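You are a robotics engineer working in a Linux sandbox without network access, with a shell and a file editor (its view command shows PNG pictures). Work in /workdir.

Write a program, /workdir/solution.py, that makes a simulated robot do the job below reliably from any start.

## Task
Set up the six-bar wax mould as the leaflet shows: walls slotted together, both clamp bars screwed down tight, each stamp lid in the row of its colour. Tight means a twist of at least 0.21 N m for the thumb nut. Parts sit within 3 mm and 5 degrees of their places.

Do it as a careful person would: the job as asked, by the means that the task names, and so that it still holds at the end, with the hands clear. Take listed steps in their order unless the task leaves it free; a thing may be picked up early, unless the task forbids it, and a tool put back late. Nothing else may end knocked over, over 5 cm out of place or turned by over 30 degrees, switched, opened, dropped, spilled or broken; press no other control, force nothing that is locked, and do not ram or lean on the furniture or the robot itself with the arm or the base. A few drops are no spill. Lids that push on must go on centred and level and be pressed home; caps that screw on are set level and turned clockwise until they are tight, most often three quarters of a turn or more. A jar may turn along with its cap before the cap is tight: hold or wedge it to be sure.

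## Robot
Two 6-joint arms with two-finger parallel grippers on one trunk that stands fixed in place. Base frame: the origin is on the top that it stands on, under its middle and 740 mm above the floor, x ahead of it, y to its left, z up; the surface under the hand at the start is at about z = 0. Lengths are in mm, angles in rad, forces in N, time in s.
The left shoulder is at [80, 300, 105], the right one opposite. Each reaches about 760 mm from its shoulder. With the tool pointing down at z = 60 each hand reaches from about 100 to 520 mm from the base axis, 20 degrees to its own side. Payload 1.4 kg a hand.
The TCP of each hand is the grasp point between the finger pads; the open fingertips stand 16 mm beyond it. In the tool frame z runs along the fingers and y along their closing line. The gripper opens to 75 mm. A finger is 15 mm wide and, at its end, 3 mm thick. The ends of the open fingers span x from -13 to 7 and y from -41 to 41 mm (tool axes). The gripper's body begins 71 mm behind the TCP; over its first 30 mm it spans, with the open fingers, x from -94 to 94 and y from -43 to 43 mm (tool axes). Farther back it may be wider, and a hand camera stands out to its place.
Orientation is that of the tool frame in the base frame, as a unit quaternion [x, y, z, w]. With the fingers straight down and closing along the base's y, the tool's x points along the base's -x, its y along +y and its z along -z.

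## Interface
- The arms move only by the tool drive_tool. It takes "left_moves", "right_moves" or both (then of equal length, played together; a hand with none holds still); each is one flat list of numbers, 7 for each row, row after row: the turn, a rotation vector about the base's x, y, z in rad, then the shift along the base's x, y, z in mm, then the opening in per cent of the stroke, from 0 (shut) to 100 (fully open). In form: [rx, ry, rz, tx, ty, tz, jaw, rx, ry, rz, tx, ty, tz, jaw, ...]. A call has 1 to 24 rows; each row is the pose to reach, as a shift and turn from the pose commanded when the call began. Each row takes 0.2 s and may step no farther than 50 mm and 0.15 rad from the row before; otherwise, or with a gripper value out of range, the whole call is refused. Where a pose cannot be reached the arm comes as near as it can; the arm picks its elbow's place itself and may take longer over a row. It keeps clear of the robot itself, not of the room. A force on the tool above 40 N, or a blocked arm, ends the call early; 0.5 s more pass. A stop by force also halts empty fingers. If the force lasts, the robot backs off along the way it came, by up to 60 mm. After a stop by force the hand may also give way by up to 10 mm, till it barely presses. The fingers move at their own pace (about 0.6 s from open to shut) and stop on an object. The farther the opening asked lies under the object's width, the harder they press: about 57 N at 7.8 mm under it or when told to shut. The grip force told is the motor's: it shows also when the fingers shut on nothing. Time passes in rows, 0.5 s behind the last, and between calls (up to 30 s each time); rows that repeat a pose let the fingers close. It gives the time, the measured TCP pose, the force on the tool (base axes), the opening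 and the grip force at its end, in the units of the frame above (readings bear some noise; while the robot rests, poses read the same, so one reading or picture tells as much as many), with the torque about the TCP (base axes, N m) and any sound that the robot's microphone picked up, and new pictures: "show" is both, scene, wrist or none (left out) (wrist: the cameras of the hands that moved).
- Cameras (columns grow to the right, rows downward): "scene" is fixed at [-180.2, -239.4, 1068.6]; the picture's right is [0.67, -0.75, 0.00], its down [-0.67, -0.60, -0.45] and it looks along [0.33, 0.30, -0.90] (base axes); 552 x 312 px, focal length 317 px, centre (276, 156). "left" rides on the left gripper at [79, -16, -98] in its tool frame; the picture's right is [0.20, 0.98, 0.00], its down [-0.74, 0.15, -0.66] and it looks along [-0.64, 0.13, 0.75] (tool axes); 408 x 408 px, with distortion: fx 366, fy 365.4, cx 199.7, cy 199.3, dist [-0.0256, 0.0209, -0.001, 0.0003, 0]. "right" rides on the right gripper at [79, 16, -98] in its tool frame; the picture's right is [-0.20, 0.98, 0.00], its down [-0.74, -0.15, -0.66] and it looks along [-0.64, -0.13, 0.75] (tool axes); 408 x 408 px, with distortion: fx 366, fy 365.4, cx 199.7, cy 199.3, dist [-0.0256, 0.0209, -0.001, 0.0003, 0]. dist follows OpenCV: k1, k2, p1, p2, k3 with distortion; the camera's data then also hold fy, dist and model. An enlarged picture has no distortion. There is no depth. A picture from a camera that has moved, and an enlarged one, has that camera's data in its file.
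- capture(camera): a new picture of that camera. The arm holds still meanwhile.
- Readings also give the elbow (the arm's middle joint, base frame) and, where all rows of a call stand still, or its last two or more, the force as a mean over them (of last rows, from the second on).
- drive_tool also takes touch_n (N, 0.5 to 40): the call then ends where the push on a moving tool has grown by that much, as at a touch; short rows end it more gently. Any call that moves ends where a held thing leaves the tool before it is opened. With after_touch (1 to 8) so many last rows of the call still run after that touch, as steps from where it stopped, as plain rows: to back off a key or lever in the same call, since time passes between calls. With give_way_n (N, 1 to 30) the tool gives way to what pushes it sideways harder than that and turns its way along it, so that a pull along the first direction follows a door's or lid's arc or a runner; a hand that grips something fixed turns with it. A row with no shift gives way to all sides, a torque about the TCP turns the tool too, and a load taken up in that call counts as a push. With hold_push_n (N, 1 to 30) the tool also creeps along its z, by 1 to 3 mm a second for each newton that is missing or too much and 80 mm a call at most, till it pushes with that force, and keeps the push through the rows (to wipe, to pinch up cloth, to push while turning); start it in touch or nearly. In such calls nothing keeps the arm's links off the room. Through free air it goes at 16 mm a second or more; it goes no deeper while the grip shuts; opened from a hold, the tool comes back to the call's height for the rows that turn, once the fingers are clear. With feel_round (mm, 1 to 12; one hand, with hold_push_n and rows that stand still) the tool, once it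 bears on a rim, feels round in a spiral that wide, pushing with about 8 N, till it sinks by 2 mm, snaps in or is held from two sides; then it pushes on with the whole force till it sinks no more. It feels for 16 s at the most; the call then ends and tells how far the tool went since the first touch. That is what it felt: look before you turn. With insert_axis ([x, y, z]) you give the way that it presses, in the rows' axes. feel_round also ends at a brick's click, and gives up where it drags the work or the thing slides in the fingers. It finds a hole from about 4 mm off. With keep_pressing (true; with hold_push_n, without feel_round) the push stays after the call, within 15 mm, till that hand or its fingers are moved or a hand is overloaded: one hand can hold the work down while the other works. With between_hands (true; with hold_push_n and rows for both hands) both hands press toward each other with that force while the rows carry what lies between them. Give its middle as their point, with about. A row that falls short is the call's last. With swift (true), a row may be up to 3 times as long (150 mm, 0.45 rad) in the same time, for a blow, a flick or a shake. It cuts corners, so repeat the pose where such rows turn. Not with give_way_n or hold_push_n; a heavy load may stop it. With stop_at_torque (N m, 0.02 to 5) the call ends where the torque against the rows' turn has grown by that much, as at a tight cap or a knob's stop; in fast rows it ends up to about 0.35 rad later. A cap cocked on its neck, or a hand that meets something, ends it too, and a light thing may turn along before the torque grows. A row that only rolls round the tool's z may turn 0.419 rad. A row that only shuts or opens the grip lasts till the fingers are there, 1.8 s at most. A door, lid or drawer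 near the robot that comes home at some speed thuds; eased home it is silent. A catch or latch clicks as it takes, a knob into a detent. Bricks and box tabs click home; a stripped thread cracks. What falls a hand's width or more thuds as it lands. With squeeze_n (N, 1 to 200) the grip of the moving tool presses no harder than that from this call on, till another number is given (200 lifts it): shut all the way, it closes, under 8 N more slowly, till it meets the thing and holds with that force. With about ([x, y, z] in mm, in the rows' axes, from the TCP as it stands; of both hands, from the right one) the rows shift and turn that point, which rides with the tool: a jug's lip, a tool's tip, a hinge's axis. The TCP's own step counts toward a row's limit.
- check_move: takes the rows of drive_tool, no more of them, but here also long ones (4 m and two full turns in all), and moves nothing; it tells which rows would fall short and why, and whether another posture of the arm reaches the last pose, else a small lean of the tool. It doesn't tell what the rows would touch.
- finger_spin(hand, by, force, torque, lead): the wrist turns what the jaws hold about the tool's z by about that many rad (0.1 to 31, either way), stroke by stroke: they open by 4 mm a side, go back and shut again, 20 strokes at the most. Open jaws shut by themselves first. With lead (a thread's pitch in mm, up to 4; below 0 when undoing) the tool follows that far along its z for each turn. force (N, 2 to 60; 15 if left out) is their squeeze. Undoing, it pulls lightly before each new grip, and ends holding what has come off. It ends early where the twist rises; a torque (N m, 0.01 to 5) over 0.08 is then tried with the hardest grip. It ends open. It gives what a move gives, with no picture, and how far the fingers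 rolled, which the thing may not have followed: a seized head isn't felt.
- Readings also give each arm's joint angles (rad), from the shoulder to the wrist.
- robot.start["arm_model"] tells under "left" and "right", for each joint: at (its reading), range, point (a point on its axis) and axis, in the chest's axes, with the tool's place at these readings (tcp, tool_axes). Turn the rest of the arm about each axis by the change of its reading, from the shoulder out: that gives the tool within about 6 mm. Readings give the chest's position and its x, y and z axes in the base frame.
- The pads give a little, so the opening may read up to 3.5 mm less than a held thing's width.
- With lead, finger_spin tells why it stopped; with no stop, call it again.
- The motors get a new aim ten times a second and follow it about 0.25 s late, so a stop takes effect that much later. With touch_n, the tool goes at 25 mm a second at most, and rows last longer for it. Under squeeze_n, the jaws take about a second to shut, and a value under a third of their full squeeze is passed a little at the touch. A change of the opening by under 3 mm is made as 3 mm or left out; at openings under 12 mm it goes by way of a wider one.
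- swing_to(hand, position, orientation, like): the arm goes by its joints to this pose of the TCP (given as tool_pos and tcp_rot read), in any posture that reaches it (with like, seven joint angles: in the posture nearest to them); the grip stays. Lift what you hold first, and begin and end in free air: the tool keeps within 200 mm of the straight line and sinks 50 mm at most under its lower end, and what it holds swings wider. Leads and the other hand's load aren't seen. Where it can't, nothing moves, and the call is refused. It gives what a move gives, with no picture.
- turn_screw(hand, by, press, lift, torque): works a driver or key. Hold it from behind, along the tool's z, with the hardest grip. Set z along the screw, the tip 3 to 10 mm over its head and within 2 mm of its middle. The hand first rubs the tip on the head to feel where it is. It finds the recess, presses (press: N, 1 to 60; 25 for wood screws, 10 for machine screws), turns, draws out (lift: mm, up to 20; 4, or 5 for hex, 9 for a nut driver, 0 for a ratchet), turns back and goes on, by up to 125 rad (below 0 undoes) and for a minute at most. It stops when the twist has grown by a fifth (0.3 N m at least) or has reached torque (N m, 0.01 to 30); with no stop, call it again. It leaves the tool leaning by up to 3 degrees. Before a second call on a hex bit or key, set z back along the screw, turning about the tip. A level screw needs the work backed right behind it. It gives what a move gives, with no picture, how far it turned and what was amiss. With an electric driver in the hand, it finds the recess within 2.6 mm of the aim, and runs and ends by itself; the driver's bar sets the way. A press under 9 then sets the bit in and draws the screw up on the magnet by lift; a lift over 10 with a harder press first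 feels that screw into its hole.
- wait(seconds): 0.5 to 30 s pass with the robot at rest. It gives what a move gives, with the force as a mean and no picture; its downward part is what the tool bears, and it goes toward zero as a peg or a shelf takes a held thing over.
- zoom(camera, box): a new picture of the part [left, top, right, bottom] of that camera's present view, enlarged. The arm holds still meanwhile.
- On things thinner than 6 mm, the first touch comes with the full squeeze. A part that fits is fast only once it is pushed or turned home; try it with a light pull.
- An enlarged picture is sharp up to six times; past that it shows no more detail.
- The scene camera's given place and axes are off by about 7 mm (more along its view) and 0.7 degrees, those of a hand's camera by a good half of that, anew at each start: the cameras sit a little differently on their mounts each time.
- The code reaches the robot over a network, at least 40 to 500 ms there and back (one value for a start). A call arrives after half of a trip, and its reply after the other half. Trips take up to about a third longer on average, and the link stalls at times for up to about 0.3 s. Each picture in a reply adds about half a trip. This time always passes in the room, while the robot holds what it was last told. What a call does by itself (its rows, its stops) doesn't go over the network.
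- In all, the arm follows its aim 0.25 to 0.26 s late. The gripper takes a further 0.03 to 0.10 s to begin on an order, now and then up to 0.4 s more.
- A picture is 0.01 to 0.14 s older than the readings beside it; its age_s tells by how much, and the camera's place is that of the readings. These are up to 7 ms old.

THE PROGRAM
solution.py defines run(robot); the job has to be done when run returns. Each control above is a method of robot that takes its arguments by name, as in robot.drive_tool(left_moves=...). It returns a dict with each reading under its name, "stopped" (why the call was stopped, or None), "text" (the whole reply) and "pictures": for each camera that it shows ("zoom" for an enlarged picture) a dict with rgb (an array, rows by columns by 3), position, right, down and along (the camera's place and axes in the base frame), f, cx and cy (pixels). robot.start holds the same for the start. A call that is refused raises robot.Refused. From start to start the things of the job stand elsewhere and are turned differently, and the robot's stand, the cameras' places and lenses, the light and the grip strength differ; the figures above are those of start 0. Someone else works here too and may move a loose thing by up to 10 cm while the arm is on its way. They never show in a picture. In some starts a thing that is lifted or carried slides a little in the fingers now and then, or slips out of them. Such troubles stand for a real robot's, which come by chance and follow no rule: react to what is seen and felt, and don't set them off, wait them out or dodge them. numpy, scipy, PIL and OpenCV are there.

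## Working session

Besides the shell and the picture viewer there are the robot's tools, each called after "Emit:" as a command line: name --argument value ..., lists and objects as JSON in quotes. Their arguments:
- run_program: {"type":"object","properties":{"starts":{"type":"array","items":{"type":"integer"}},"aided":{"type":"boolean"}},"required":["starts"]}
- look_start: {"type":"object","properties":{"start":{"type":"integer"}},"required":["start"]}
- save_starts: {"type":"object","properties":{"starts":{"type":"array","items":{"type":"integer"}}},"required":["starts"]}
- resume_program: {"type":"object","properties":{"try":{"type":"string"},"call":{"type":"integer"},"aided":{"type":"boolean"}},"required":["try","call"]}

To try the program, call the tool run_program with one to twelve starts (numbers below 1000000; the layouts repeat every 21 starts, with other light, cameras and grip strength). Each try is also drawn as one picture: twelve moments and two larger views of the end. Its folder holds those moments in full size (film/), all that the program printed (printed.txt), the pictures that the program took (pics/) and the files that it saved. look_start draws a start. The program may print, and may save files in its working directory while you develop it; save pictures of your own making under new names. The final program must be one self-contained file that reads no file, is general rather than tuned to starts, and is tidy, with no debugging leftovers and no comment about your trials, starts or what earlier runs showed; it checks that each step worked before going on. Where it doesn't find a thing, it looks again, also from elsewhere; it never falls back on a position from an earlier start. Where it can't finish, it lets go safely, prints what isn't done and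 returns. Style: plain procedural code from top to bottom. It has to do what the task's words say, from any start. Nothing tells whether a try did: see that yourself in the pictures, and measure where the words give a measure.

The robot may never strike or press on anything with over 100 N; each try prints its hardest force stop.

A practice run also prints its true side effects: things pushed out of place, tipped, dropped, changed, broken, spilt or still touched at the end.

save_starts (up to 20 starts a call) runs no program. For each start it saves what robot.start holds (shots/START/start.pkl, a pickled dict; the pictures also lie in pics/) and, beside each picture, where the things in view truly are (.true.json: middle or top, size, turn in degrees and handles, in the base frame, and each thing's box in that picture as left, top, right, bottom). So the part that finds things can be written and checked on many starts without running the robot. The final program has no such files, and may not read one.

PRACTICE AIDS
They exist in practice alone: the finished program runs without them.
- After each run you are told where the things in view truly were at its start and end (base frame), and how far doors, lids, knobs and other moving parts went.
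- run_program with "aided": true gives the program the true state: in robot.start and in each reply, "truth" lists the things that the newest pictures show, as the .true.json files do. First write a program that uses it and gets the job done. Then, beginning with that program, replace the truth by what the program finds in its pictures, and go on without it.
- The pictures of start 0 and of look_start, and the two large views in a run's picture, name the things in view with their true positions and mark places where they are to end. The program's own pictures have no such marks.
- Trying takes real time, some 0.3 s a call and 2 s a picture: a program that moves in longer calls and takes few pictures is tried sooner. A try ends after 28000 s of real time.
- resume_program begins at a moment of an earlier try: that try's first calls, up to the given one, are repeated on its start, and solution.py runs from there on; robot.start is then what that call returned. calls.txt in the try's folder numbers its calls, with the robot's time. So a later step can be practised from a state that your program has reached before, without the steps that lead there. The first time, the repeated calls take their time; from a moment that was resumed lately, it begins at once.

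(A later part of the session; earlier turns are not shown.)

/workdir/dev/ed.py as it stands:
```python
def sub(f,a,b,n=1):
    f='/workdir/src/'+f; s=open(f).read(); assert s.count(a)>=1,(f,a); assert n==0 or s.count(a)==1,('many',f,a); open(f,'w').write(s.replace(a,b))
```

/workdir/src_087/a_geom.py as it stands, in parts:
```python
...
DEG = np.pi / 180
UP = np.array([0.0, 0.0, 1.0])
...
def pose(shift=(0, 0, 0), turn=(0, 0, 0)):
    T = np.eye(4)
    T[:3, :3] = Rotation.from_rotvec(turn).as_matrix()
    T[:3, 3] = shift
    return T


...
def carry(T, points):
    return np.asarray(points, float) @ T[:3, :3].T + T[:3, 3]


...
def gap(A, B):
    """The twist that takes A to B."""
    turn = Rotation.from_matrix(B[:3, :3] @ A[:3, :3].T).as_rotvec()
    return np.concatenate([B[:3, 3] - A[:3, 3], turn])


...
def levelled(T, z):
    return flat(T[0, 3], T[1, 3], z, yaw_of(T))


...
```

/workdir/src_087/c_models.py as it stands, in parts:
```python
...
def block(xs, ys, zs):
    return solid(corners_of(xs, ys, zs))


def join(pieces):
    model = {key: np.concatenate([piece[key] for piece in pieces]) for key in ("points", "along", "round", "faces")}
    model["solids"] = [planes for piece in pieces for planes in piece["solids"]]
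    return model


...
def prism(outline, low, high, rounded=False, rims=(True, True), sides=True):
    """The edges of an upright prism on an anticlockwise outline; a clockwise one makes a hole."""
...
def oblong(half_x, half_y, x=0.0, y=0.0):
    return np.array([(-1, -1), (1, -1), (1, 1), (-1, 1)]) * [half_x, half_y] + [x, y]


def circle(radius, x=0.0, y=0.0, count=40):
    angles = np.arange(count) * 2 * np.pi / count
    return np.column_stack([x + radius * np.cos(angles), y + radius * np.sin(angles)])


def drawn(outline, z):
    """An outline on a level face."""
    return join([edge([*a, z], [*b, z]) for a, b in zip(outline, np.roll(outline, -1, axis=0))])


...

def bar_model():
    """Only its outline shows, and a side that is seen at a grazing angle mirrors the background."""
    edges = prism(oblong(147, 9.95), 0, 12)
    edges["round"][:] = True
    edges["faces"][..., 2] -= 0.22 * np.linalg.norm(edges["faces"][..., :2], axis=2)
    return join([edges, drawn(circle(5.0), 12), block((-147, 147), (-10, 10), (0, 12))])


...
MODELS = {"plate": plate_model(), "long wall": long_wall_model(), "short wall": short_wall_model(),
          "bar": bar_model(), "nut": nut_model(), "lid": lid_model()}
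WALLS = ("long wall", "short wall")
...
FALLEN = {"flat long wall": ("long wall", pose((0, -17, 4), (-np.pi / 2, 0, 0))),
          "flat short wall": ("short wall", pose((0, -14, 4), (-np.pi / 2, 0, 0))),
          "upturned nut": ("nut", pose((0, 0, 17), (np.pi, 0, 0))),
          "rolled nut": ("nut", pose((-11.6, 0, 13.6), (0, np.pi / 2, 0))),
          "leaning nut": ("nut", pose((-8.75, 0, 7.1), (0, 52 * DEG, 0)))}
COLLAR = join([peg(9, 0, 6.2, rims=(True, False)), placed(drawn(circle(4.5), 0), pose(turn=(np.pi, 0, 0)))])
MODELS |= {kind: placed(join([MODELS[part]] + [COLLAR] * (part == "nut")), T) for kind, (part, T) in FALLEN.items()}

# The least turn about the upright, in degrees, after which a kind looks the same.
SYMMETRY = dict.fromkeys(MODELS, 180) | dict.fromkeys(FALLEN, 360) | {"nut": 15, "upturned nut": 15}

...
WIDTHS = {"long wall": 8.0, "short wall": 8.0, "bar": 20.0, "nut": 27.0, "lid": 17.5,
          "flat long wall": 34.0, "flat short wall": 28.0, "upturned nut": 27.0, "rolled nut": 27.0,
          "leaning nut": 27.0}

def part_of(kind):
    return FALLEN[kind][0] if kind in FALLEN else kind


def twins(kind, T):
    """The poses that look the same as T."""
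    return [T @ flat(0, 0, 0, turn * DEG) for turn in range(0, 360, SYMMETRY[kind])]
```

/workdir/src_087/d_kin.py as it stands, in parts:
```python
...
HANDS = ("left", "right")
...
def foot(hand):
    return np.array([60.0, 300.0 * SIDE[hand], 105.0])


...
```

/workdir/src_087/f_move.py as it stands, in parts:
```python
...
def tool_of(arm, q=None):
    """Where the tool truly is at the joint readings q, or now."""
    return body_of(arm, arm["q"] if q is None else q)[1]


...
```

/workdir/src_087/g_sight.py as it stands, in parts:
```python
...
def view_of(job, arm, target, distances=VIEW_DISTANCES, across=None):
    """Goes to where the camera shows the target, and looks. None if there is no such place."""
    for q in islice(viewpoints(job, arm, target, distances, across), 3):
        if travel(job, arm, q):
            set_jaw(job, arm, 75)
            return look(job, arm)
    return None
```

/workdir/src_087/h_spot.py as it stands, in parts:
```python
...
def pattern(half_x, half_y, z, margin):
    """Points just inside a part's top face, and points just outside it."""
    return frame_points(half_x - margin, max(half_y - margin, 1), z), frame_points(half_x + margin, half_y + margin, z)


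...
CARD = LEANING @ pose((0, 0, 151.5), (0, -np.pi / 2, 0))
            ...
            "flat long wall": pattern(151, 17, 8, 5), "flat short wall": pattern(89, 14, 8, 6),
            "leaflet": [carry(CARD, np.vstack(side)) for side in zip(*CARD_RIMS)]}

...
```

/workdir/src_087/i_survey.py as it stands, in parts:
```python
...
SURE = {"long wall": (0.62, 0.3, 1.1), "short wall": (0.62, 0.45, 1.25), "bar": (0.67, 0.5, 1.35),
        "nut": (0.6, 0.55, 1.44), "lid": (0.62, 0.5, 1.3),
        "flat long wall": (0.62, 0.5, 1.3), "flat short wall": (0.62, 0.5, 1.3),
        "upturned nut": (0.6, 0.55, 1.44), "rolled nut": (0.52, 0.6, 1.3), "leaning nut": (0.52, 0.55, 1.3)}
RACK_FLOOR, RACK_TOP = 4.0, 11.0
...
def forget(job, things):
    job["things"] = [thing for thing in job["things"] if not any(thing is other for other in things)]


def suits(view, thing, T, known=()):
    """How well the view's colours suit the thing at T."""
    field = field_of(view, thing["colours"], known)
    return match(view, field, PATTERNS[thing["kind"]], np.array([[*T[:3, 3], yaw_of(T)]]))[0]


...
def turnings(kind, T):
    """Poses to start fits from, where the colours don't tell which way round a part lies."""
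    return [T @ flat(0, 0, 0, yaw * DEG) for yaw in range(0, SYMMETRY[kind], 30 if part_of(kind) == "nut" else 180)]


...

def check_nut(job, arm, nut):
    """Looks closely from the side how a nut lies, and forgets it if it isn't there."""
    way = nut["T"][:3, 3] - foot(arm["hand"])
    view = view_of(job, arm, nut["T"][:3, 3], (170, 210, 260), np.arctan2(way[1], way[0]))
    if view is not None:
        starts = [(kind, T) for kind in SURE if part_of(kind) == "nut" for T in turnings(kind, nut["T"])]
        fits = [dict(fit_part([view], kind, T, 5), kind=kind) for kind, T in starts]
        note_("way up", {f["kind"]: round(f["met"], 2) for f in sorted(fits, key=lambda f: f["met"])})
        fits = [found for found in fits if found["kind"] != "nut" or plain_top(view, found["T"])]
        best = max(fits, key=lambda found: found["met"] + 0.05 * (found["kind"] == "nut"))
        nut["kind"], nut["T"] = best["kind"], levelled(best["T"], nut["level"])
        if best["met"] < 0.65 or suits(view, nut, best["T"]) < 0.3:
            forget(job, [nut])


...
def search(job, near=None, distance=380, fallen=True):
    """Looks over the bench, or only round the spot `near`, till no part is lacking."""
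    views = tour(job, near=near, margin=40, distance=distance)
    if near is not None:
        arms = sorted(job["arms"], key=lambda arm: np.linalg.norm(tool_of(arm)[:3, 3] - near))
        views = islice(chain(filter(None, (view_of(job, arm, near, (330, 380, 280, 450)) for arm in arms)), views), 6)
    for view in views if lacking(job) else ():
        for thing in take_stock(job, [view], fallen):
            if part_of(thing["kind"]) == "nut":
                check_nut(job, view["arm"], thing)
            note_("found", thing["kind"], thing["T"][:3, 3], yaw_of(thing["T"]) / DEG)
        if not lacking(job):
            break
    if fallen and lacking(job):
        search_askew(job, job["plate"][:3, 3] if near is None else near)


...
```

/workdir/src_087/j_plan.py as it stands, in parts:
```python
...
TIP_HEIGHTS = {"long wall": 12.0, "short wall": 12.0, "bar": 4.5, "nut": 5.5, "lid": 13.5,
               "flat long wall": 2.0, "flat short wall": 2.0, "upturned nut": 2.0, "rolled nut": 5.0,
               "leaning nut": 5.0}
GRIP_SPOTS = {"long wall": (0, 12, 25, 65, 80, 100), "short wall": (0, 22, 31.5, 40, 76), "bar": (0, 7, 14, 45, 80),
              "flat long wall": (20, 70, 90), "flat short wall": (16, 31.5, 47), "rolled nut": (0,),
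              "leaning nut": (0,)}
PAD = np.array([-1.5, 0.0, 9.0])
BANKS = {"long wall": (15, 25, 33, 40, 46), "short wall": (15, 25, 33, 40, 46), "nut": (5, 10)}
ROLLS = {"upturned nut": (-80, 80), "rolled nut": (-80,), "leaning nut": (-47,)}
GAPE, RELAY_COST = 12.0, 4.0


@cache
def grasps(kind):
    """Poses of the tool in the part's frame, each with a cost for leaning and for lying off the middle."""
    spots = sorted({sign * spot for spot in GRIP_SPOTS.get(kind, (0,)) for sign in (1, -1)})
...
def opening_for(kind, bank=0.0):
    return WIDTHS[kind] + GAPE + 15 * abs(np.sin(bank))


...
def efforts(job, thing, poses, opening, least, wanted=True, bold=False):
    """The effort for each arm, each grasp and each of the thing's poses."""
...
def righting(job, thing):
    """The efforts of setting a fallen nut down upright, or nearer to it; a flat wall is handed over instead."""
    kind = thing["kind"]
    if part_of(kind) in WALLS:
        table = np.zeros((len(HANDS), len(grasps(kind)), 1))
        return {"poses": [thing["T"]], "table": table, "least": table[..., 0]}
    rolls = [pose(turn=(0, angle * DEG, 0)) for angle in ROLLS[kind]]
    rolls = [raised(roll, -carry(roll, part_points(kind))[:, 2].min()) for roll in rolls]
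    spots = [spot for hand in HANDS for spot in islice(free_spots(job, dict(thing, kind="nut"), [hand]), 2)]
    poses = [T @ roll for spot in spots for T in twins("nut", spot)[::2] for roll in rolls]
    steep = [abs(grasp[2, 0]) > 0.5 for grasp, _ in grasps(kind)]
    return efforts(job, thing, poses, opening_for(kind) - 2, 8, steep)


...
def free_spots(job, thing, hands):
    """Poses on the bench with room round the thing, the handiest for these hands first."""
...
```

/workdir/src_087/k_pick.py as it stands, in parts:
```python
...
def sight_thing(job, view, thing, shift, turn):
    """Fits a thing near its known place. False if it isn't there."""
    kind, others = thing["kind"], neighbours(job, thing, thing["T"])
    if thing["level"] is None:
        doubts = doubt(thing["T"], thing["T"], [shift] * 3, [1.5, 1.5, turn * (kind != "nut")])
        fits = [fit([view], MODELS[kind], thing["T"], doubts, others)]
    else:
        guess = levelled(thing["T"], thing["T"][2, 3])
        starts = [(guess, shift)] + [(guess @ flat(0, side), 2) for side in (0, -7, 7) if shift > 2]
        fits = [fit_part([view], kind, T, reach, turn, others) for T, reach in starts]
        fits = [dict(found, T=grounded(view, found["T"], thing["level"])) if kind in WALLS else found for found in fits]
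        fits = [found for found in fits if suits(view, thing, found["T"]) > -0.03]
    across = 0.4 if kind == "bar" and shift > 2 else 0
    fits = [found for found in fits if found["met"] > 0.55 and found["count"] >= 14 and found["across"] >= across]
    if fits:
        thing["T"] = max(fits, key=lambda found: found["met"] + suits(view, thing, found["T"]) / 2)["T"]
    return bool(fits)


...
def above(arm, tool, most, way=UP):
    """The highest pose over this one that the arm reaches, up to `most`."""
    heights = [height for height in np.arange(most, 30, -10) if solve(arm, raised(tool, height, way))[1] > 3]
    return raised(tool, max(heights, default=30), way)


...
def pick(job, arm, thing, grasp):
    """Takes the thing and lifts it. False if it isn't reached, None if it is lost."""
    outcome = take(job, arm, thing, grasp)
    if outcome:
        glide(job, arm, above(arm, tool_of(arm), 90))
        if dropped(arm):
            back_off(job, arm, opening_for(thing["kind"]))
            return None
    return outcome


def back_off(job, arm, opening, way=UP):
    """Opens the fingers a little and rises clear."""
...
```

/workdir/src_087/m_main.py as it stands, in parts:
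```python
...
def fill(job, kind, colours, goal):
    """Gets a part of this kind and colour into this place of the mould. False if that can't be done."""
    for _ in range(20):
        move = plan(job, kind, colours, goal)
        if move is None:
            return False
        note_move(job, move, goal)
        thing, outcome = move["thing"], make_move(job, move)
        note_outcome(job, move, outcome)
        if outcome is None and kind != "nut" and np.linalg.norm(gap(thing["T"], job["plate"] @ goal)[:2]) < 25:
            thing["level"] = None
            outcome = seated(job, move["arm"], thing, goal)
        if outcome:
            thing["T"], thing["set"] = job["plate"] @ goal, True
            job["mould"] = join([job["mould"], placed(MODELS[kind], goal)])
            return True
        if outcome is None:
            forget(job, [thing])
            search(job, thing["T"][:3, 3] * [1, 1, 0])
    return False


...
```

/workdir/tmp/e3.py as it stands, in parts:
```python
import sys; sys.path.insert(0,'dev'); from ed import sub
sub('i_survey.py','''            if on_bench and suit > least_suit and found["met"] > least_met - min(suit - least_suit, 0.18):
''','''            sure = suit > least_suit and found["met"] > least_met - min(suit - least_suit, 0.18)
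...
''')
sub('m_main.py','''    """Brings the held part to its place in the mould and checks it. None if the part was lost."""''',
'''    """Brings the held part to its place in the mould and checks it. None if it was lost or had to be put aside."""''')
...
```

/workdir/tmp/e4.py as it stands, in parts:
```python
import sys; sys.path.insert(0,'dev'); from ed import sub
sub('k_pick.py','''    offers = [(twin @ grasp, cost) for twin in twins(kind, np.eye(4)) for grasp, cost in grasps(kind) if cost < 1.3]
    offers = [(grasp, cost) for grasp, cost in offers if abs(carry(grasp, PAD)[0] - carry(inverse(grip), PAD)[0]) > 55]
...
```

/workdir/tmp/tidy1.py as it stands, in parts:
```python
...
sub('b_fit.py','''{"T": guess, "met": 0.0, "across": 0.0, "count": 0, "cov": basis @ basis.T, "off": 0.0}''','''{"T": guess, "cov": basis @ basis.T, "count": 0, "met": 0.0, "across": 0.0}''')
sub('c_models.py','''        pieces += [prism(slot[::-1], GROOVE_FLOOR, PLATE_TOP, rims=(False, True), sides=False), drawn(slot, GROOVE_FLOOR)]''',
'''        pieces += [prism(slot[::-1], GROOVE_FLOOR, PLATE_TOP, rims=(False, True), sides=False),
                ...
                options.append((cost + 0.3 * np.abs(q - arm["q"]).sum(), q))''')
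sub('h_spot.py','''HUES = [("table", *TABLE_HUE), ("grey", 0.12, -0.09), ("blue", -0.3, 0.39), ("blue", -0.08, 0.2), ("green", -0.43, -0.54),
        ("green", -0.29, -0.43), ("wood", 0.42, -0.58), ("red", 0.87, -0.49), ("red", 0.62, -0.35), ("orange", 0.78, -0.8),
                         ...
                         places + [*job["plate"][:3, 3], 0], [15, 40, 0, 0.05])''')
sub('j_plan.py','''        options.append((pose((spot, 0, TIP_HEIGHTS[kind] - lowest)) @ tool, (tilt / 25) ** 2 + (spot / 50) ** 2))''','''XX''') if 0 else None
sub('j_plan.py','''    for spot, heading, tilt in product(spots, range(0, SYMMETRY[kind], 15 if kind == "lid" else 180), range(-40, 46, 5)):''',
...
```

```bash
cd /workdir && sed -n 1,77p src/e_room.py; sed -n 100,143p src/e_room.py; cat dev/spill.py; cat dev/whole.py; cat dev/far.py; cat dev/build.py
```

```text
# ---------------------------------------------------------------- shapes, for keeping clear

FINGER_Z = np.array([-58.0, -30.0, -12.4, 16.0])
FINGER_FAR, FINGER_NEAR = np.array([-67.0, -44.0, -29.5, -7.0]), np.array([11.0, 8.0, 7.2, 6.3])
FINGER_BACK = np.array([28.0, 14.0, 7.3, 2.9])


def finger_outline():
    """What the hand's camera shows of the fully open fingers."""
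    line = np.array([(-50.4, 39.4, -38), (-7.3, 37.5, 14.6), (5.7, 37.5, 15.9), (6.35, 40.3, 15.9),
                     (7.15, 44.8, -12.35), (7.9, 51.4, -30)])
    return join([edge(a, b, -UP, -UP) for side in (line, line * [1, -1, 1]) for a, b in zip(side, side[1:])])


def finger_points(opening, heights, grown=0.0, apart=100.0):
    points = []
    for z in heights:
        far, near, back = (np.interp(z, FINGER_Z, side) for side in (FINGER_FAR, FINGER_NEAR, FINGER_BACK))
        for x in np.linspace(far - grown, near + grown, 2 + int((near - far) / apart)):
            points += [(x, opening / 2 - grown, z), (x, opening / 2 + back + grown, z)]
    return np.array(points)


@cache
def hand_screen(opening):
    """What the hand hides from its own camera."""
    pieces = [solid(finger_points(opening, heights, 1.2) * [1, side, 1])
              for side in (1, -1) for heights in ((17.2, -12.4), (-12, -30), (-29.6, -58))]
    return join(pieces + [block((-94, 14), (-60, 60), (-110, -57))])


@cache
def hand_points(opening):
    carriage = corners_of((-84, -45, 10), (opening / 2, opening / 2 + 26), (-57, -76))
    finger = np.vstack([finger_points(opening, (16, 10, 4, -3, -12, -21, -30, -44), apart=7), carriage])
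    body = corners_of((-94, -60, -25, 8), (-46, 0, 46), (-71, -100))
    camera = [(x, y, z) for x, z in ((92, -85), (105, -102), (82, -122), (45, -115)) for y in (-30, 0, 30)]
    return np.vstack([finger, finger * [1, -1, 1], body, camera])


def box(T, xs, ys, zs):
    low, high = np.array([xs, ys, zs], float).T
    return T @ pose((low + high) / 2), (high - low) / 2


def rod(start, end, radius):
    way = np.subtract(end, start)
    turn = Rotation.align_vectors([way], [UP])[0].as_rotvec()
    return box(pose(start, turn), (-radius, radius), (-radius, radius), (-radius / 2, np.linalg.norm(way) + radius / 2))


BOXES = {
    "plate": [((-109.5, 109.5), (-164.7, 164.7), (0, PLATE_TOP)),
              *(((x - 4, x + 4), (-4, 4), (0, STUD_TOP)) for x in STUDS)],
    "rack": [((-186, 138), (188, 446), (0, 9))],
    "leaflet": [((0, 130), (-208, 208), (0, 306))],
    "room": [((400, 900), (-2000, 2000), (0, 2000)), ((-2000, 2000), (740, 1200), (0, 2000))],
    "long wall": [((-151, 151), (-4, 4), (0, 34))],
    "short wall": [((-89, 89), (-4, 4), (0, 22)), ((-67.4, 67.4), (-4, 4), (0, 28))],
    "bar": [((-147, 147), (-10, 10), (0, 12))],
    "nut": [((-12, 12), (-12, 12), (0, 17))],
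    "lid": [((-43.5, 43.5), (-30, 30), (0, 10)), ((-9, 9), (-9, 9), (0, 32))],
    "flat long wall": [((-151, 151), (-17, 17), (0, 8))],
    "flat short wall": [((-89, 89), (-14, 14), (0, 8))],
    "upturned nut": [((-12, 12), (-12, 12), (0, 11)), ((-7, 7), (-7, 7), (0, 17))],
    "rolled nut": [((-5.4, 5.4), (-12, 12), (0, 27)), ((-11.6, 0), (-7, 7), (6, 21))],
    "leaning nut": [((-3, 11), (-12, 12), (0, 21)), ((-14, 0), (-7, 7), (12, 28))],
}
BENCH = box(np.eye(4), (-2000, 2000), (-2000, 2000), (-500, 0))
TRUNK = [box(np.eye(4), (-48, 42), (-45, 45), (0, 85)), rod((0, 0, 85), (-158, 0, 548), 28)]
TRUNK += [box(pose(foot(hand)), (-42, 42), (-side, side), (-105, top))
          for hand in HANDS for side, top in ((44, 55), (65, -55), (85, -75), (102, -95))]


@cache
def parked(arm):
    return TUCKED + [1.1 * SIDE[arm["hand"]], 0, 0, 0, 0, 0]


def boxes_of(things):
    return [box(thing["T"], *size) for thing in things for size in BOXES[thing["kind"]]]


def arm_boxes(arm, q):
    """The arm's three links and its hand."""
    bends, tool = body_of(arm, q)
    return [rod(a, b, 45) for a, b in zip(bends, bends[1:])] + [box(tool, (-94, 105), (-70, 70), (-170, 16))]


def robot_boxes(job, arm):
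    """The trunk and the other arm, which is parked unless it holds something."""
    other = other_arm(job, arm)
    return TRUNK + arm_boxes(other, parked(other) if other["held"] is None else other["q"])


def clutter(job, arm, leave_out=None):
    things = [thing for thing in job["things"] if thing is not leave_out and thing is not arm["held"]]
    return [BENCH] + boxes_of(things + job["fixtures"])


def obstacles(job, arm):
    return clutter(job, arm) + robot_boxes(job, arm)


def gaps_at(arm, q, boxes, opening=75, load=None):
    """Three gaps: from the boxes to the hand with its load (tool frame) and to the arm, and from hand to upper arm."""
    bends, tool = body_of(arm, q)
    points = hand_points(round(opening))
    points = carry(tool, points if load is None else np.vstack([points, load]))
    spine = np.vstack([np.linspace(bends[1], bends[2], 7), np.linspace(bends[3], carry(tool, (-OFFSET, 0, -110)), 3)])
    upper = bends[1] - bends[0]
    along = np.clip((points - bends[0]) @ upper / UPPER_ARM ** 2, 0, 1)
    own = np.linalg.norm(points - bends[0] - np.outer(along, upper), axis=1).min() - 55
    gaps = distances(np.vstack([points, spine]), boxes)
    return np.array([gaps[:len(points)].min(), gaps[len(points):].min() - 45, own])


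def room_at(arm, q, boxes, opening=75, load=None):
    return gaps_at(arm, q, boxes, opening, load).min()
"""deliberate drops, to gather views of fallen parts and to practise recovery"""
import sys; sys.path.insert(0,'/workdir/dev')
import lib, pickle
from lib import *
def truth_near(job,kind,p,r=70):
    return [(x['centre'],x['yaw'],x['tilt']) for x in job['robot'].seen if lib.KIND.get(x['name'])==kind and np.linalg.norm(np.array(x['centre'][:2])-p[:2])<r]
def spill(job,kind,T,colours=None):
    """takes a part of this kind, holds it at T and opens the fingers"""
    best=None
    for thing in [t for t in job['things'] if t['kind']==kind and not t['set'] and t['level'] is not None and colours in (None,t['colours'])][:3]:
        takes=taking(job,thing,np.inf)
        puts=efforts(job,thing,[T@flat(0,0,0,a*DEG) for a in range(0,360,SYMMETRY[kind])],opening_for(kind),3)
        m=best_move(job,thing,takes,puts)
        if best is None or m['cost']<best['cost']: best=m
    if best is None or not np.isfinite(best['cost']): print('no way to spill',kind); return None
    arm,thing=best['arm'],best['thing']; thing['T']=best['start']
    if not pick(job,arm,thing,best['grasp']): print('pick failed'); return None
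    if not bring(job,arm,best['end']): print('bring failed'); put_aside(job,arm); return None
    glide(job,arm,best['end']@inverse(arm['grip']),10)
    settle(job,arm,best['end']@inverse(arm['grip']),within(3,2,2,3))
    back_off(job,arm,WIDTHS[kind]+25)
    forget(job,[thing])
    return thing
def gather(job,kind,p,name,colours=None):
    arm=job['arms'][0 if p[1]>=0 else 1]
    way=p-foot(arm['hand']); h=np.arctan2(way[1],way[0]); views=[]
    for d,across in (((330,380,280,450),None),((240,190,300),h),((240,190,300),h+1.2),((240,190,300),h-1.2),((240,280,200),None)):
        v=view_of(job,arm,p,d,across)
        if v is not None:
            sight_mould(job,v); views.append(v)
    tr=truth_near(job,kind,p,90)
    print(job['robot'].n,name,kind,'views',len(views),'truth',tr)
    pickle.dump(({k:v for k,v in job.items() if k!='robot'},views,kind,colours or LOOKS[kind][0],p,tr),open('case_%s.pkl'%name,'wb'))
    save(job)
import sys; sys.path.insert(0,'/workdir/dev')
import lib
def run(robot): lib.whole(robot)
import sys; sys.path.insert(0,'/workdir/dev')
import lib
from lib import *
from rec import Rec
def run(robot):
    robot=Rec(robot); watch(robot,True); job=new_job(robot); survey(job)
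    thing=max([t for t in job['things'] if t['kind']=='short wall'],key=lambda t:np.linalg.norm(t['T'][:2,3]-foot('left')[:2]))
    goal=flat(0,135,PLATE_TOP)
    for _ in range(3):
        move=next_move(job,[thing],goal)
        if move is None: print('no move'); break
        note_move(job,move,goal); thing['T']=move['start']
        o=pick(job,move['arm'],thing,move['grasp']); note_('OUTCOME',o,thing['T'][:3,3])
        print(robot.n,o,thing['T'][:3,3].round(1),'bank %.0f'%(np.arcsin(move['grasp'][2,1])/DEG),'grip',move['arm']['grip'][:3,3] if o else '')
        if o is not False: break
        move['arm']['failed'].append(move['start']@move['grasp'])
    if o:
        arm=move['arm']; before=arm['grip'].copy(); ok=sight_held(job,look(job,arm)); print('held',ok,gap(before,arm['grip'])[:3])
"""Concatenates src into one file without the logging hooks, and lists unused names."""
import ast,glob,re,sys
text=''.join(open(f).read() for f in sorted(glob.glob('/workdir/src/*.py')))
lines=[l for l in text.split('\n') if not re.match(r'\s*note_\w*\(',l)]
text=re.sub(r'\n{4,}','\n\n\n','\n'.join(lines))
text=re.sub(r'\n+(# -{20,})',r'\n\n\n\1',text)
tree=ast.parse(text)
used={n.id for n in ast.walk(tree) if isinstance(n,ast.Name) and isinstance(n.ctx,ast.Load)}
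top=[n.name for n in tree.body if isinstance(n,ast.FunctionDef)]+[x.id for n in tree.body if isinstance(n,ast.Assign) for t in n.targets for x in ast.walk(t) if isinstance(x,ast.Name)]
top+=[(a.asname or a.name) for n in tree.body if isinstance(n,(ast.Import,ast.ImportFrom)) for a in n.names]
print('unused:',[n for n in top if n not in used and n!='run'],'twice:',[n for n in set(top) if top.count(n)>1])
import builtins
for f in [n for n in tree.body if isinstance(n,ast.FunctionDef)]:
    st={n.id for n in ast.walk(f) if isinstance(n,ast.Name) and isinstance(n.ctx,ast.Store)}|{a.arg for n in ast.walk(f) if isinstance(n,ast.arguments) for a in n.args+n.kwonlyargs+[x for x in (n.vararg,n.kwarg) if x]}|{n.name for n in ast.walk(f) if isinstance(n,(ast.FunctionDef,ast.ExceptHandler))}
    ld={n.id for n in ast.walk(f) if isinstance(n,ast.Name) and isinstance(n.ctx,ast.Load)}
    u=st-ld-{'_',f.name,None}; m=ld-st-set(top)-set(dir(builtins))
    if u or m: print(f.name,'unused',u,'missing',m)
print(len(text.split('\n')),'lines; longest',max(map(len,text.split('\n'))))
open(sys.argv[1] if len(sys.argv)>1 else '/workdir/solution.py','w').write(text)
```

```bash
cd /workdir && cat dev/rec.py dev/lib.py 2>/dev/null | head -220; ls dev
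```

```text
"""Development wrapper: records every call."""
import pickle
class Enough(Exception): pass
class Rec:
    limit=4000; trace=True
    def __init__(s,robot): s.r=robot; s.start=robot.start; s.Refused=robot.Refused; s.n=0; s.truth={}; s.note(robot.start); s.last=robot.start
    def note(s,o):
        s.seen=o.get('truth') or []
        if isinstance(s.seen,dict): s.seen=s.seen.get('things',s.seen)
    def __getattr__(s,name):
        f=getattr(s.r,name)
        def g(**k):
            s.n+=1
            if s.n>s.limit: raise Enough()
            o=f(**k); s.last=o
            if o.get('truth') is not None: s.note(o)
            if o.get('stopped'): print(s.n,'STOPPED',name,o['stopped'][:110]); open('log.txt','a').write('%d STOPPED %s\n'%(s.n,o['stopped']))
            for h in ('left','right'):
                F=o.get(h+'_wrist_force')
                if F is not None and sum(x*x for x in F)>22**2: open('log.txt','a').write('%d   FORCE %s %s %s\n'%(s.n,h,F,o.get(h+'_joint angles')))
            if s.trace and name=='drive_tool':
                h=[x for x in k if x.endswith('_moves')][0][:-6]
                open('trace.txt','a').write('%d rows %d last %s F %s M %s q %s jaw %s\n'%(s.n,len(k[h+'_moves'])//7,[round(x,3) for x in k[h+'_moves'][-7:]],o[h+'_wrist_force'],o[h+'_moment'],o[h+'_joint angles'],o[h+'_opening']))
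            return o
        return g
import sys,glob,pickle
for _f in sorted(glob.glob('/workdir/src/*.py')): exec(compile(open(_f).read(),_f,'exec'))
np.set_printoptions(precision=2,suppress=True,linewidth=170)
def wrap(angle, period=2*np.pi): return (angle+period/2)%period-period/2
def draw(view,bodies,scale=2,spacing=5,cols=((0,255,255),(255,0,255),(255,255,0),(0,255,0))):
    im=cv2.resize(view['rgb'][:,:,::-1],None,fx=scale,fy=scale,interpolation=cv2.INTER_CUBIC)
    for k,(m,T) in enumerate(bodies):
        idx,P,al=edge_points(view,m,T,[b for j,b in enumerate(bodies) if j!=k],spacing)
        for u in (project(view,P)+.5)*scale-.5:
            cv2.circle(im,(int(round(u[0]*16)),int(round(u[1]*16))),12,cols[k%len(cols)],-1,cv2.LINE_AA,4)
    return im
def sheet(ims,cols,out='/workdir/tmp/a.png',scale=1):
    if scale!=1: ims=[cv2.resize(i,None,fx=scale,fy=scale,interpolation=cv2.INTER_AREA) for i in ims]
    h=max(i.shape[0] for i in ims); w=max(i.shape[1] for i in ims); rows=(len(ims)+cols-1)//cols
    M=np.zeros((rows*h,cols*w,3),np.uint8)
    for k,i in enumerate(ims): M[k//cols*h:k//cols*h+i.shape[0],k%cols*w:k%cols*w+i.shape[1]]=i
    cv2.imwrite(out,M)
def label(im,t):
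    cv2.putText(im,t,(4,16),0,0.55,(0,0,0),3); cv2.putText(im,t,(4,16),0,0.55,(255,255,255),1); return im
def shots(run):
    log=pickle.load(open(f'/workdir/runs/{run}/log.pkl','rb')); last={}; out=[]
    for i,(n,k,o) in enumerate(log):
        last={**last,**{a:b for a,b in o.items() if a!='pictures' and b is not None}}
        for c,p in (o.get('pictures') or {}).items():
            out.append(dict(i=i,cam=k.get('camera',c),zoom=c=='zoom',pic=p,last=last))
    return out
def toolT(last,h):
    T=np.eye(4);T[:3,:3]=Rotation.from_quat(last[h+'_tcp_rot']).as_matrix();T[:3,3]=last[h+'_tool_pos'];return T
def rough_fingers(op,m=2):
    pcs=[]
    for s in (1,-1):
        h=op/2
        def ring(z,x0,x1,t): return [(x,s*y,z) for x in (x0-m,x1+m) for y in (h-m,h+t+m)]
        pcs+=[solid(ring(16+m,-5,5,3)+ring(-8,-14,7,7)),solid(ring(-8,-14,7,7)+ring(-55,-70,10,28))]
    pcs.append(block((-94,14),(-48,48),(-110,-58)))
    return join(pcs)
def measure(items,build,P0,free,names,iters=4,others=lambda i:[],fixed_sigma=(3,1),damp=1e-2,pose_prior=1e-3):
    """items: list of [view, T]; refine geometry params jointly (Schur complement)."""
    P=np.array(P0,float)
    for it in range(iters):
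        M=build(P); dM=[]
        for k in free:
            Q=P.copy(); Q[k]+=1e-4; N=build(Q)
            if len(N['points'])!=len(M['points']): Q[k]-=2e-4; N=build(Q); dM.append((M['points']-N['points'])/1e-4)
            else: dM.append((N['points']-M['points'])/1e-4)
        dM=np.stack(dM,-1); H=np.eye(len(free))*damp; g=np.zeros(len(free)); mets=[]
        for i,item in enumerate(items):
            vs,T=item
            r=fit(vs,M,T,doubt(T,T,[fixed_sigma[0]/3]*3,[fixed_sigma[1]/3]*3),others(i)); item[1]=T=r['T']; mets.append(r['met'])
            A=[];b=[];w=[]
            for v in vs:
                mv,pl,st,idx=edge_search(v,M,T,others(i),6,4)
                sh=st*np.exp(-.5*(pl/(2.5 if it<iters-2 else 1.2))**2); sh/=sh.sum(1,keepdims=True)+.08
                A.append(np.hstack([mv,np.einsum('ni,nik->nk',mv[:,:3]@T[:3,:3],dM[idx])])); b.append((sh*pl).sum(1)); w.append(sh.sum(1))
            A=np.vstack(A);b=np.concatenate(b);w=np.concatenate(w)
            h=(A.T*w)@A; q=A.T@b; S=np.linalg.solve(h[:6,:6]+np.eye(6)*pose_prior,h[:6,6:])
            H+=h[6:,6:]-h[6:,:6]@S; g+=q[6:]-S.T@q[:6]
        P[free]+=np.linalg.solve(H,g)
        print('%.3f'%np.mean(mets),' '.join('%s=%.2f'%(names[k],P[k]) for k in free))
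    return P
def survey_views(s,run='013'):
    out=pickle.load(open(f'/workdir/runs/{run}_start{s}/views.pkl','rb')); V=[]
    for o in out:
        rgb=o['rgb']; tone=cv2.GaussianBlur(rgb.astype(np.float32),(0,0),0.6)
        V.append(dict(o,tone=tone,size=np.array([408,408]),blind=[(hand_screen(75),o['tool'])]))
    return V
KIND={'long mould wall':'long wall','short mould wall':'short wall','clamp bar':'bar','thumb nut':'nut','stamp lid':'lid'}
def true_things(V):
    T={}
    for v in V:
        for t in v['truth']: T[(t['name'],tuple(t['centre']))]=t
    S=V[0]['plate']@inverse(flat(*V[0]['true_plate']))
    return [dict(kind=KIND[t['name']],T=S@flat(*t['centre'][:2],t['foot_top_z'][0],t['yaw']*DEG)) for t in T.values()]
def new_job(robot):
    job={'robot':robot,'arms':[new_arm(robot,h) for h in HANDS],'mould':MODELS['plate'],'things':[]}
    suppose(job,flat(300,0)); return job
def save(job,name=None):
    j={k:v for k,v in job.items() if k!='robot'}
    pickle.dump(j,open(name or 'ck_%d.pkl'%job['robot'].n,'wb'))
def load(path,robot):
    job=pickle.load(open(path,'rb')); job['robot']=robot
    for a in job['arms']: a.setdefault('failed',[])
    return job
def truth_report(job,truth):
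    out=[]
    for t in truth:
        k=KIND.get(t['name'])
        if not k: continue
        c=[np.linalg.norm(x['T'][:2,3]-t['centre'][:2]) for x in job['things'] if x['kind']==k]
        out.append(min(c) if c else 999)
    return np.round(out)
def retone(v):
    v['tone']=cv2.GaussianBlur(v['rgb'].astype(np.float32),(0,0),0.6); return v
def lastck(run):
    import re
    return max(glob.glob(f'/workdir/runs/{run}/ck_*.pkl'),key=lambda f:int(re.findall(r'ck_(\d+)',f)[0]))
import os
_fit=fit; DEV={'robot':None,'k':0,'on':False}
def fit(views,model,guess,doubts,others=()):
    r=_fit(views,model,guess,doubts,others)
    if DEV['on']:
        os.makedirs('fits',exist_ok=True); DEV['k']+=1
        name=next((k for k,m in MODELS.items() if m is model),'mould'); g=gap(guess,r['T'])
        im=draw(views[0],[(model,r['T'])]+[(dict(m,points=m['points'][:0],along=m['along'][:0],round=m['round'][:0],faces=m['faces'][:0]),T) for m,T in others],scale=1.5,spacing=7)
        t='%d %s met %.2f n %d off %.1f x %.2f'%(DEV['robot'].n,name,r['met'],r['count'],0,r['across'])
        cv2.imwrite('fits/%04d_%03d_%s.jpg'%(DEV['robot'].n,DEV['k'],name.replace(' ','')),label(im,t))
        open('fits.txt','a').write('%s %s %s\n'%(t,g[:3],g[3:]/DEG))
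        pickle.dump(dict(view={k:v for k,v in views[0].items() if k not in ('tone','arm','colours','open')},model=name if name!='mould' else model,guess=guess,doubts=doubts,others=others,r=r),open('fits/%04d_%03d.pkl'%(DEV['robot'].n,DEV['k']),'wb')) if DEV.get('pk') else 0
    return r
def watch(robot,pk=False): DEV.update(robot=robot,on=True,pk=pk)
def peek(job,arm,target,dist=260,slope=45,boxes=((0,0,408,408),(140,110,270,240)),name='peek',bearing=None,extra=()):
    """debug: look at target with this arm without parking the other"""
    o=other_arm(job,arm); bends,tool=body_of(o,o['q'])
    B=[BENCH]+TRUNK+boxes_of(job['things']+job['fixtures'])+[rod(a,b,45) for a,b in zip(bends,bends[1:])]+[box(tool,(-94,112),(-85,85),(-170,16))]
    best=None
    for d,sl,be,ro in product((dist,dist+60,dist+120),(slope,slope+10,slope+25),range(0,360,15),range(-120,121,30)):
        cam=pose(target)@attitude(be*DEG,(90-sl)*DEG)@pose(turn=(0,0,(90+ro)*DEG))@pose((0,0,-d),(-0.15,0,0))
        q,sp=solve(arm,cam@inverse(arm['mount']))
        c=(d-dist)/60+(sl-slope)/10+(0 if bearing is None else abs(wrap((be-bearing)*DEG))*3)+abs(ro)/200
        if sp>0 and (best is None or c<best[0]) and room_at(arm,q,B)>25: best=c,q
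    swing(job,arm,best[1]); v=look(job,arm); u=project(v,np.array([target]))[0]
    ims=[v['rgb'][:,:,::-1]]
    for half in extra or (110,45):
        b=[int(x) for x in np.r_[np.clip(u-half,0,408-2*half),np.clip(u-half,0,408-2*half)+2*half]]
        ims.append(job['robot'].zoom(camera=arm['hand'],box=b)['pictures']['zoom']['rgb'][:,:,::-1])
    sheet([cv2.resize(np.ascontiguousarray(i),(540,540)) for i in ims],3,out=name+'.png'); return v
def resync(job,start):
    note(job,start)
    for a in job['arms']: a['aim']=a['q']

import time as _time
LOG=[]
def note_(*a):
    t=' '.join(('%.1f'%x if isinstance(x,float) else str(x)) for x in a)
    open('log.txt','a').write('%d   %s\n'%(DEV['robot'].n,t))
def note_sighting(kind,found,suit):
    if DEV['on'] and (kind in FALLEN or DEV.get('sight')): note_('sighting',kind,found['T'][:3,3].round(),'yaw %.0f met %.2f suit %.2f loose %.1f'%(yaw_of(found['T'])/DEG,found['met'],suit,found['loose']))
def note_views(job,views):
    job['_views']=len(views); pickle.dump([{k:x for k,x in v.items() if k not in('tone','colours','open')} for v in views],open('views.pkl','wb'))
    note_('survey views',len(views),'lacking',lacking(job),job['rows'])
def note_move(job,m,goal):
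    save(job)
    note_('MOVE',m['thing']['kind'],m['start'][:2,3].round(),'->',goal[:2,3],'relay %s'%m['end'][:2,3] if m['relay'] else '','cost %.1f'%m['cost'],m['arm']['hand'],'spot %.0f tilt %.0f bank %.0f head %.0f'%(m['grasp'][0,3],np.arcsin(-m['grasp'][2,0])/DEG,np.arcsin(m['grasp'][2,1])/DEG,(yaw_of(m['start']@m['grasp'])/DEG+180)%360),'t %.0f'%(_time.time()-DEV.setdefault('t0',_time.time())))
def note_outcome(job,m,o):
    k=m['thing']['kind']; tr=[(x['centre'],x['yaw'],x['tilt']) for x in job['robot'].seen if KIND.get(x['name'])==part_of(k) and np.linalg.norm(np.array(x['centre'][:2])-m['end'][:2,3])<30]
    note_('OUTCOME',o,tr)
    if not o and not (m['relay'] and o is False): print(job['robot'].n,k,'outcome',o,tr)
def carry_on(robot,ck,pk=False):
    """continue a job from a checkpoint"""
    from rec import Rec
    import re
    robot=Rec(robot); robot.n=int(re.findall(r'ck_(\d+)',ck)[0]); job=load('/workdir/runs/'+ck,robot); watch(robot,pk)
    if not any(f['kind']=='rack' for f in job['fixtures']): job['fixtures'].insert(1,{'kind':'rack','T':job['plate']})
    job.pop('views',None)
    steps=[s for s in places(job) if not any(t['set'] and t['kind']==s[0] and np.linalg.norm(t['T'][:3,3]-(job['plate']@s[2])[:3,3])<12 for t in job['things'])]
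    return job,steps
def finish(job,steps):
    while steps and fill(job,*steps[0]): steps.pop(0)
    for a in job['arms']: park(job,a)
    print('left',[s[0] for s in steps]); save(job)
_run=run
def whole(robot):
    from rec import Rec,Enough
    robot=Rec(robot); watch(robot)
    try: _run(robot)
    except Enough: print('CALL LIMIT')
TW=[]
def note_twist(t): TW.append(t)
def note_sweep(sweep,turned):
    note_('sweep',sweep,'turned',turned,'twists',np.max(TW[:30],initial=0),np.array(TW[-14:])); TW.clear()
def note_askew(kind,slope,place,suit,T,mets):
    if DEV.get('askew') is not None: DEV['askew'].append((kind,suit,T,mets))
__pycache__
base.py
bench.py
build.py
ed.py
ends.py
far.py
fresh.py
lasts.py
lg.sh
lib.py
nutflip.py
rec.py
spill.py
stress.py
surv.py
tight.py
topple.py
whole.py
```

```bash
cd /workdir && cat > tmp/e1.py <<'EOF'
import sys; sys.path.insert(0,'dev')
from ed import sub
sub('c_models.py','''def bar_model():
    """Only its outline shows, and a side that is seen at a grazing angle mirrors the background."""
    edges = prism(oblong(147, 9.95), 0, 12)
    edges["round"][:] = True
    edges["faces"][..., 2] -= 0.22 * np.linalg.norm(edges["faces"][..., :2], axis=2)
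    return join([edges, drawn(circle(5.0), 12), block((-147, 147), (-10, 10), (0, 12))])
''','''def bar_model(half_width, height, *marks):
    """Only its outline shows, and a side that is seen at a grazing angle mirrors the background."""
    edges = prism(oblong(147, half_width - 0.05), 0, height)
    edges["round"][:] = True
    edges["faces"][..., 2] -= 0.22 * np.linalg.norm(edges["faces"][..., :2], axis=2)
    return join([edges, *marks, block((-147, 147), (-half_width, half_width), (0, height))])
''')
sub('c_models.py','''          "bar": bar_model(), "nut"''','''          "bar": bar_model(10, 12, drawn(circle(5.0), 12)), "nut"''')
sub('c_models.py','''          "upturned nut": ("nut", pose((0, 0, 17), (np.pi, 0, 0))),
''','''          "rolled bar": ("bar", pose((0, 6, 10), (np.pi / 2, 0, 0))),
          "upturned nut": ("nut", pose((0, 0, 17), (np.pi, 0, 0))),
''')
sub('c_models.py','''for kind, (part, T) in FALLEN.items()}
''','''for kind, (part, T) in FALLEN.items()}
MODELS["rolled bar"] = bar_model(6, 20)
''')
sub('c_models.py','''{"nut": 15, "upturned nut": 15}''','''{"rolled bar": 180, "nut": 15, "upturned nut": 15}''')
sub('c_models.py','''"flat short wall": 28.0, "upturned nut": 27.0, "rolled nut": 27.0,
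          "leaning nut": 27.0}''','''"flat short wall": 28.0, "rolled bar": 12.0,
          "upturned nut": 27.0, "rolled nut": 27.0, "leaning nut": 27.0}''')
sub('e_room.py','''    "upturned nut": [''','''    "rolled bar": [((-147, 147), (-6, 6), (0, 20))],
    "upturned nut": [''')
sub('h_spot.py','''            "leaflet": [carry(CARD''','''            "rolled bar": pattern(147, 9, 10, 6),
            "leaflet": [carry(CARD''')
sub('i_survey.py','''"flat short wall": (0.62, 0.5, 1.3),
''','''"flat short wall": (0.62, 0.5, 1.3), "rolled bar": (0.67, 0.5, 1.35),
''')
sub('i_survey.py','''def check_nut(job, arm, nut):
    """Looks closely from the side how a nut lies, and forgets it if it isn't there."""
    way = nut["T"][:3, 3] - foot(arm["hand"])
    view = view_of(job, arm, nut["T"][:3, 3], (170, 210, 260), np.arctan2(way[1], way[0]))
    if view is not None:
        starts = [(kind, T) for kind in SURE if part_of(kind) == "nut" for T in turnings(kind, nut["T"])]
''','''def check_lie(job, arm, thing):
    """Looks closely how a nut lies, from the side, or a bar, from above. Forgets it if it isn't there."""
    part, way = part_of(thing["kind"]), thing["T"][:3, 3] - foot(arm["hand"])
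    aim = [(170, 210, 260), np.arctan2(way[1], way[0])] if part == "nut" else [(280, 230, 340), None]
    view = view_of(job, arm, thing["T"][:3, 3], *aim)
    if view is not None:
        starts = [(kind, T) for kind in SURE if part_of(kind) == part for T in turnings(kind, thing["T"])]
''')
sub('i_survey.py','''0.05 * (found["kind"] == "nut"))
        nut["kind"], nut["T"] = best["kind"], levelled(best["T"], nut["level"])
        if best["met"] < 0.65 or suits(view, nut, best["T"]) < 0.3:
            forget(job, [nut])''','''0.05 * (found["kind"] == part))
        thing["kind"], thing["T"] = best["kind"], levelled(best["T"], thing["level"])
        if best["met"] < 0.65 or suits(view, thing, best["T"]) < 0.3:
            forget(job, [thing])''')
sub('i_survey.py','''            if part_of(thing["kind"]) == "nut":
                check_nut(job, view["arm"], thing)''','''            if part_of(thing["kind"]) in ("bar", "nut"):
                check_lie(job, view["arm"], thing)''')
sub('j_plan.py','''"flat short wall": 2.0, "upturned nut": 2.0, "rolled nut": 5.0,
               "leaning nut": 5.0}''','''"flat short wall": 2.0, "rolled bar": 11.0,
               "upturned nut": 2.0, "rolled nut": 5.0, "leaning nut": 5.0}''')
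sub('j_plan.py','''(16, 31.5, 47), "rolled nut": (0,),
              "leaning nut": (0,)}''','''(16, 31.5, 47), "rolled bar": (0, 20, 45, 80),
              "rolled nut": (0,), "leaning nut": (0,)}''')
sub('j_plan.py','''ROLLS = {"upturned nut": (-80, 80), "rolled nut": (-80,), "leaning nut": (-47,)}
GAPE, RELAY_COST = 12.0, 4.0
''','''GAPE, RELAY_COST = 12.0, 4.0

# The turns in degrees after which a fallen part that is set down topples the rest of the way by itself.
ROLLS = {"rolled bar": [(-44, 0, 0), (44, 0, 0)], "upturned nut": [(0, -80, 0), (0, 80, 0)],
         "rolled nut": [(0, -80, 0)], "leaning nut": [(0, -47, 0)]}
''')
sub('j_plan.py','''    """The efforts of setting a fallen nut down upright, or nearer to it; a flat wall is handed over instead."""
    kind = thing["kind"]
    if part_of(kind) in WALLS:''','''    """The efforts of setting a fallen part down upright, or nearer to it; a flat wall is handed over instead."""
    kind, part = thing["kind"], part_of(thing["kind"])
    if part in WALLS:''')
sub('j_plan.py','''    rolls = [pose(turn=(0, angle * DEG, 0)) for angle in ROLLS[kind]]
''','''    rolls = [pose(turn=np.multiply(roll, DEG)) for roll in ROLLS[kind]]
''')
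sub('j_plan.py','''    spots = [spot for hand in HANDS for spot in islice(free_spots(job, dict(thing, kind="nut"), [hand]), 2)]
    poses = [T @ roll for spot in spots for T in twins("nut", spot)[::2] for roll in rolls]
    steep = [abs(grasp[2, 0]) > 0.5 for grasp, _ in grasps(kind)]
    return efforts(job, thing, poses, opening_for(kind) - 2, 8, steep)''','''    count, stride = (2, 2) if part == "nut" else (6, 1)
    spots = [spot for hand in HANDS for spot in islice(free_spots(job, dict(thing, kind=part), [hand]), count)]
    poses = [T @ roll for spot in spots for T in twins(part, spot)[::stride] for roll in rolls]
    useful = [part == "bar" or abs(grasp[2, 0]) > 0.5 for grasp, _ in grasps(kind)]
    return efforts(job, thing, poses, opening_for(kind) - 2, 8, useful)'''.replace('stride','skip'))
sub('k_pick.py','''across = 0.4 if kind == "bar" and''','''across = 0.4 if part_of(kind) == "bar" and''')
sub('k_pick.py','''    back_off(job, arm, opening_for(thing["kind"]))
    return there''','''    closing = tool_of(arm)[:3, 1]
    back_off(job, arm, opening_for(thing["kind"]), np.cross(closing, np.cross(UP, closing)) / np.hypot(*closing[:2]))
    return there''')
sub('m_main.py','''        if outcome is None and kind != "nut" and np.linalg.norm(gap(thing["T"], job["plate"] @ goal)[:2]) < 25:
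''','''        near = np.linalg.norm(gap(thing["T"], job["plate"] @ goal)[:2]) < 25
        if outcome is None and near and thing["kind"] == kind and kind != "nut":
''')
EOF
python3 tmp/e1.py && python3 dev/build.py tmp/test.py; cat dev/topple.py; ls runs/*/case_*bar* 2>/dev/null | head -20; cat tmp/old.py; grep -n "def raised" -A4 src/a_geom.py
```

```text
unused: [] twice: ['MODELS']
2171 lines; longest 120
import lib
from lib import *
def go(robot,ck,kind='long wall',spot=None,roll=35,count=1,limit=900):
    job,steps=carry_on(robot,ck,True); job['robot'].limit=job['robot'].n+limit
    step=next(s for s in steps if s[0]==kind)
    m=plan(job,*step); arm,th=m['arm'],m['thing']; th['T']=m['start']
    print('pick',pick(job,arm,th,m['grasp']))
    around=(clutter(job,arm),robot_boxes(job,arm))
    spots=[t@pose((0,0,6),(s*roll*DEG,0,0)) for sp in islice(free_spots(job,dict(th,kind='flat '+kind if kind in WALLS else kind),[arm['hand']]),20) for t in twins(kind,sp) for s in (1,-1)]
    c=[effort(arm,s@inverse(arm['grip']),around,40,3) for s in spots]; s=spots[int(np.argmin(c))]; print(s[:3,3],min(c))
    bring(job,arm,s); glide(job,arm,s@inverse(arm['grip']),10); back_off(job,arm,60)
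    forget(job,[th]); search(job,s[:3,3]*[1,1,0]); t=job['things'][-1]
    print(job['robot'].n,t['kind'],t['T'][:3,3],yaw_of(t['T'])/DEG,[(x['centre'],x['yaw'],x['tilt']) for x in job['robot'].seen if KIND.get(x['name'])==kind])
    save(job)
    if t['kind'] in FALLEN:
        m=next_move(job,[t],step[2]); print(m is not None)
        note_move(job,m,step[2]); print(make_move(job,m)); forget(job,[t]); search(job,t['T'][:3,3]*[1,1,0]); t=job['things'][-1]
        print(job['robot'].n,t['kind'],t['T'][:3,3],yaw_of(t['T'])/DEG); save(job)
runs/076_start641865/case_bar1.pkl
"""views from the pictures of an unlogged run, with the arm errors of a logged run on the same start"""
import sys,json,glob,re; sys.path.insert(0,'/workdir/dev')
from lib import *
import lib
from PIL import Image
def old_view(job,run,name):
    R='/workdir/runs/%s/pics/'%run; hand=name.split('_')[1]; arm=job['arms'][HANDS.index(hand)]
    d=json.load(open(R+name+'.json')); d['rgb']=np.array(Image.open(R+name+'.png').convert('RGB'))
    s=SIDE[hand]
    M=np.eye(4); M[:3,:3]=Rotation.from_matrix(np.column_stack([[0.2*s,0.98,0],[-0.74,0.15*s,-0.66],[-0.64,0.13*s,0.75]])).as_matrix(); M[:3,3]=(79,-16*s,-98)
    d0=json.load(open(R+'000_%s.json'%hand))
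    q=joints_for(hand,given_pose(d)@inverse(job.get('m0',{}).get(hand,M)))[0]
    v=make_view(d,None); v.update(arm=arm,q=q,opening=75,name=name)
    return hang(v)
def names(run,lo,hi):
    n=[f.split('/')[-1][:-4] for f in glob.glob('/workdir/runs/%s/pics/*.png'%run) if 'scene' not in f]
    return sorted([x for x in n if lo<=int(x.split('_')[0])<=hi],key=lambda x:int(x.split('_')[0]))
59:def raised(T, height, way=UP):
60-    return pose(height * way) @ T
61-
62-
63-def yaw_of(T):
```

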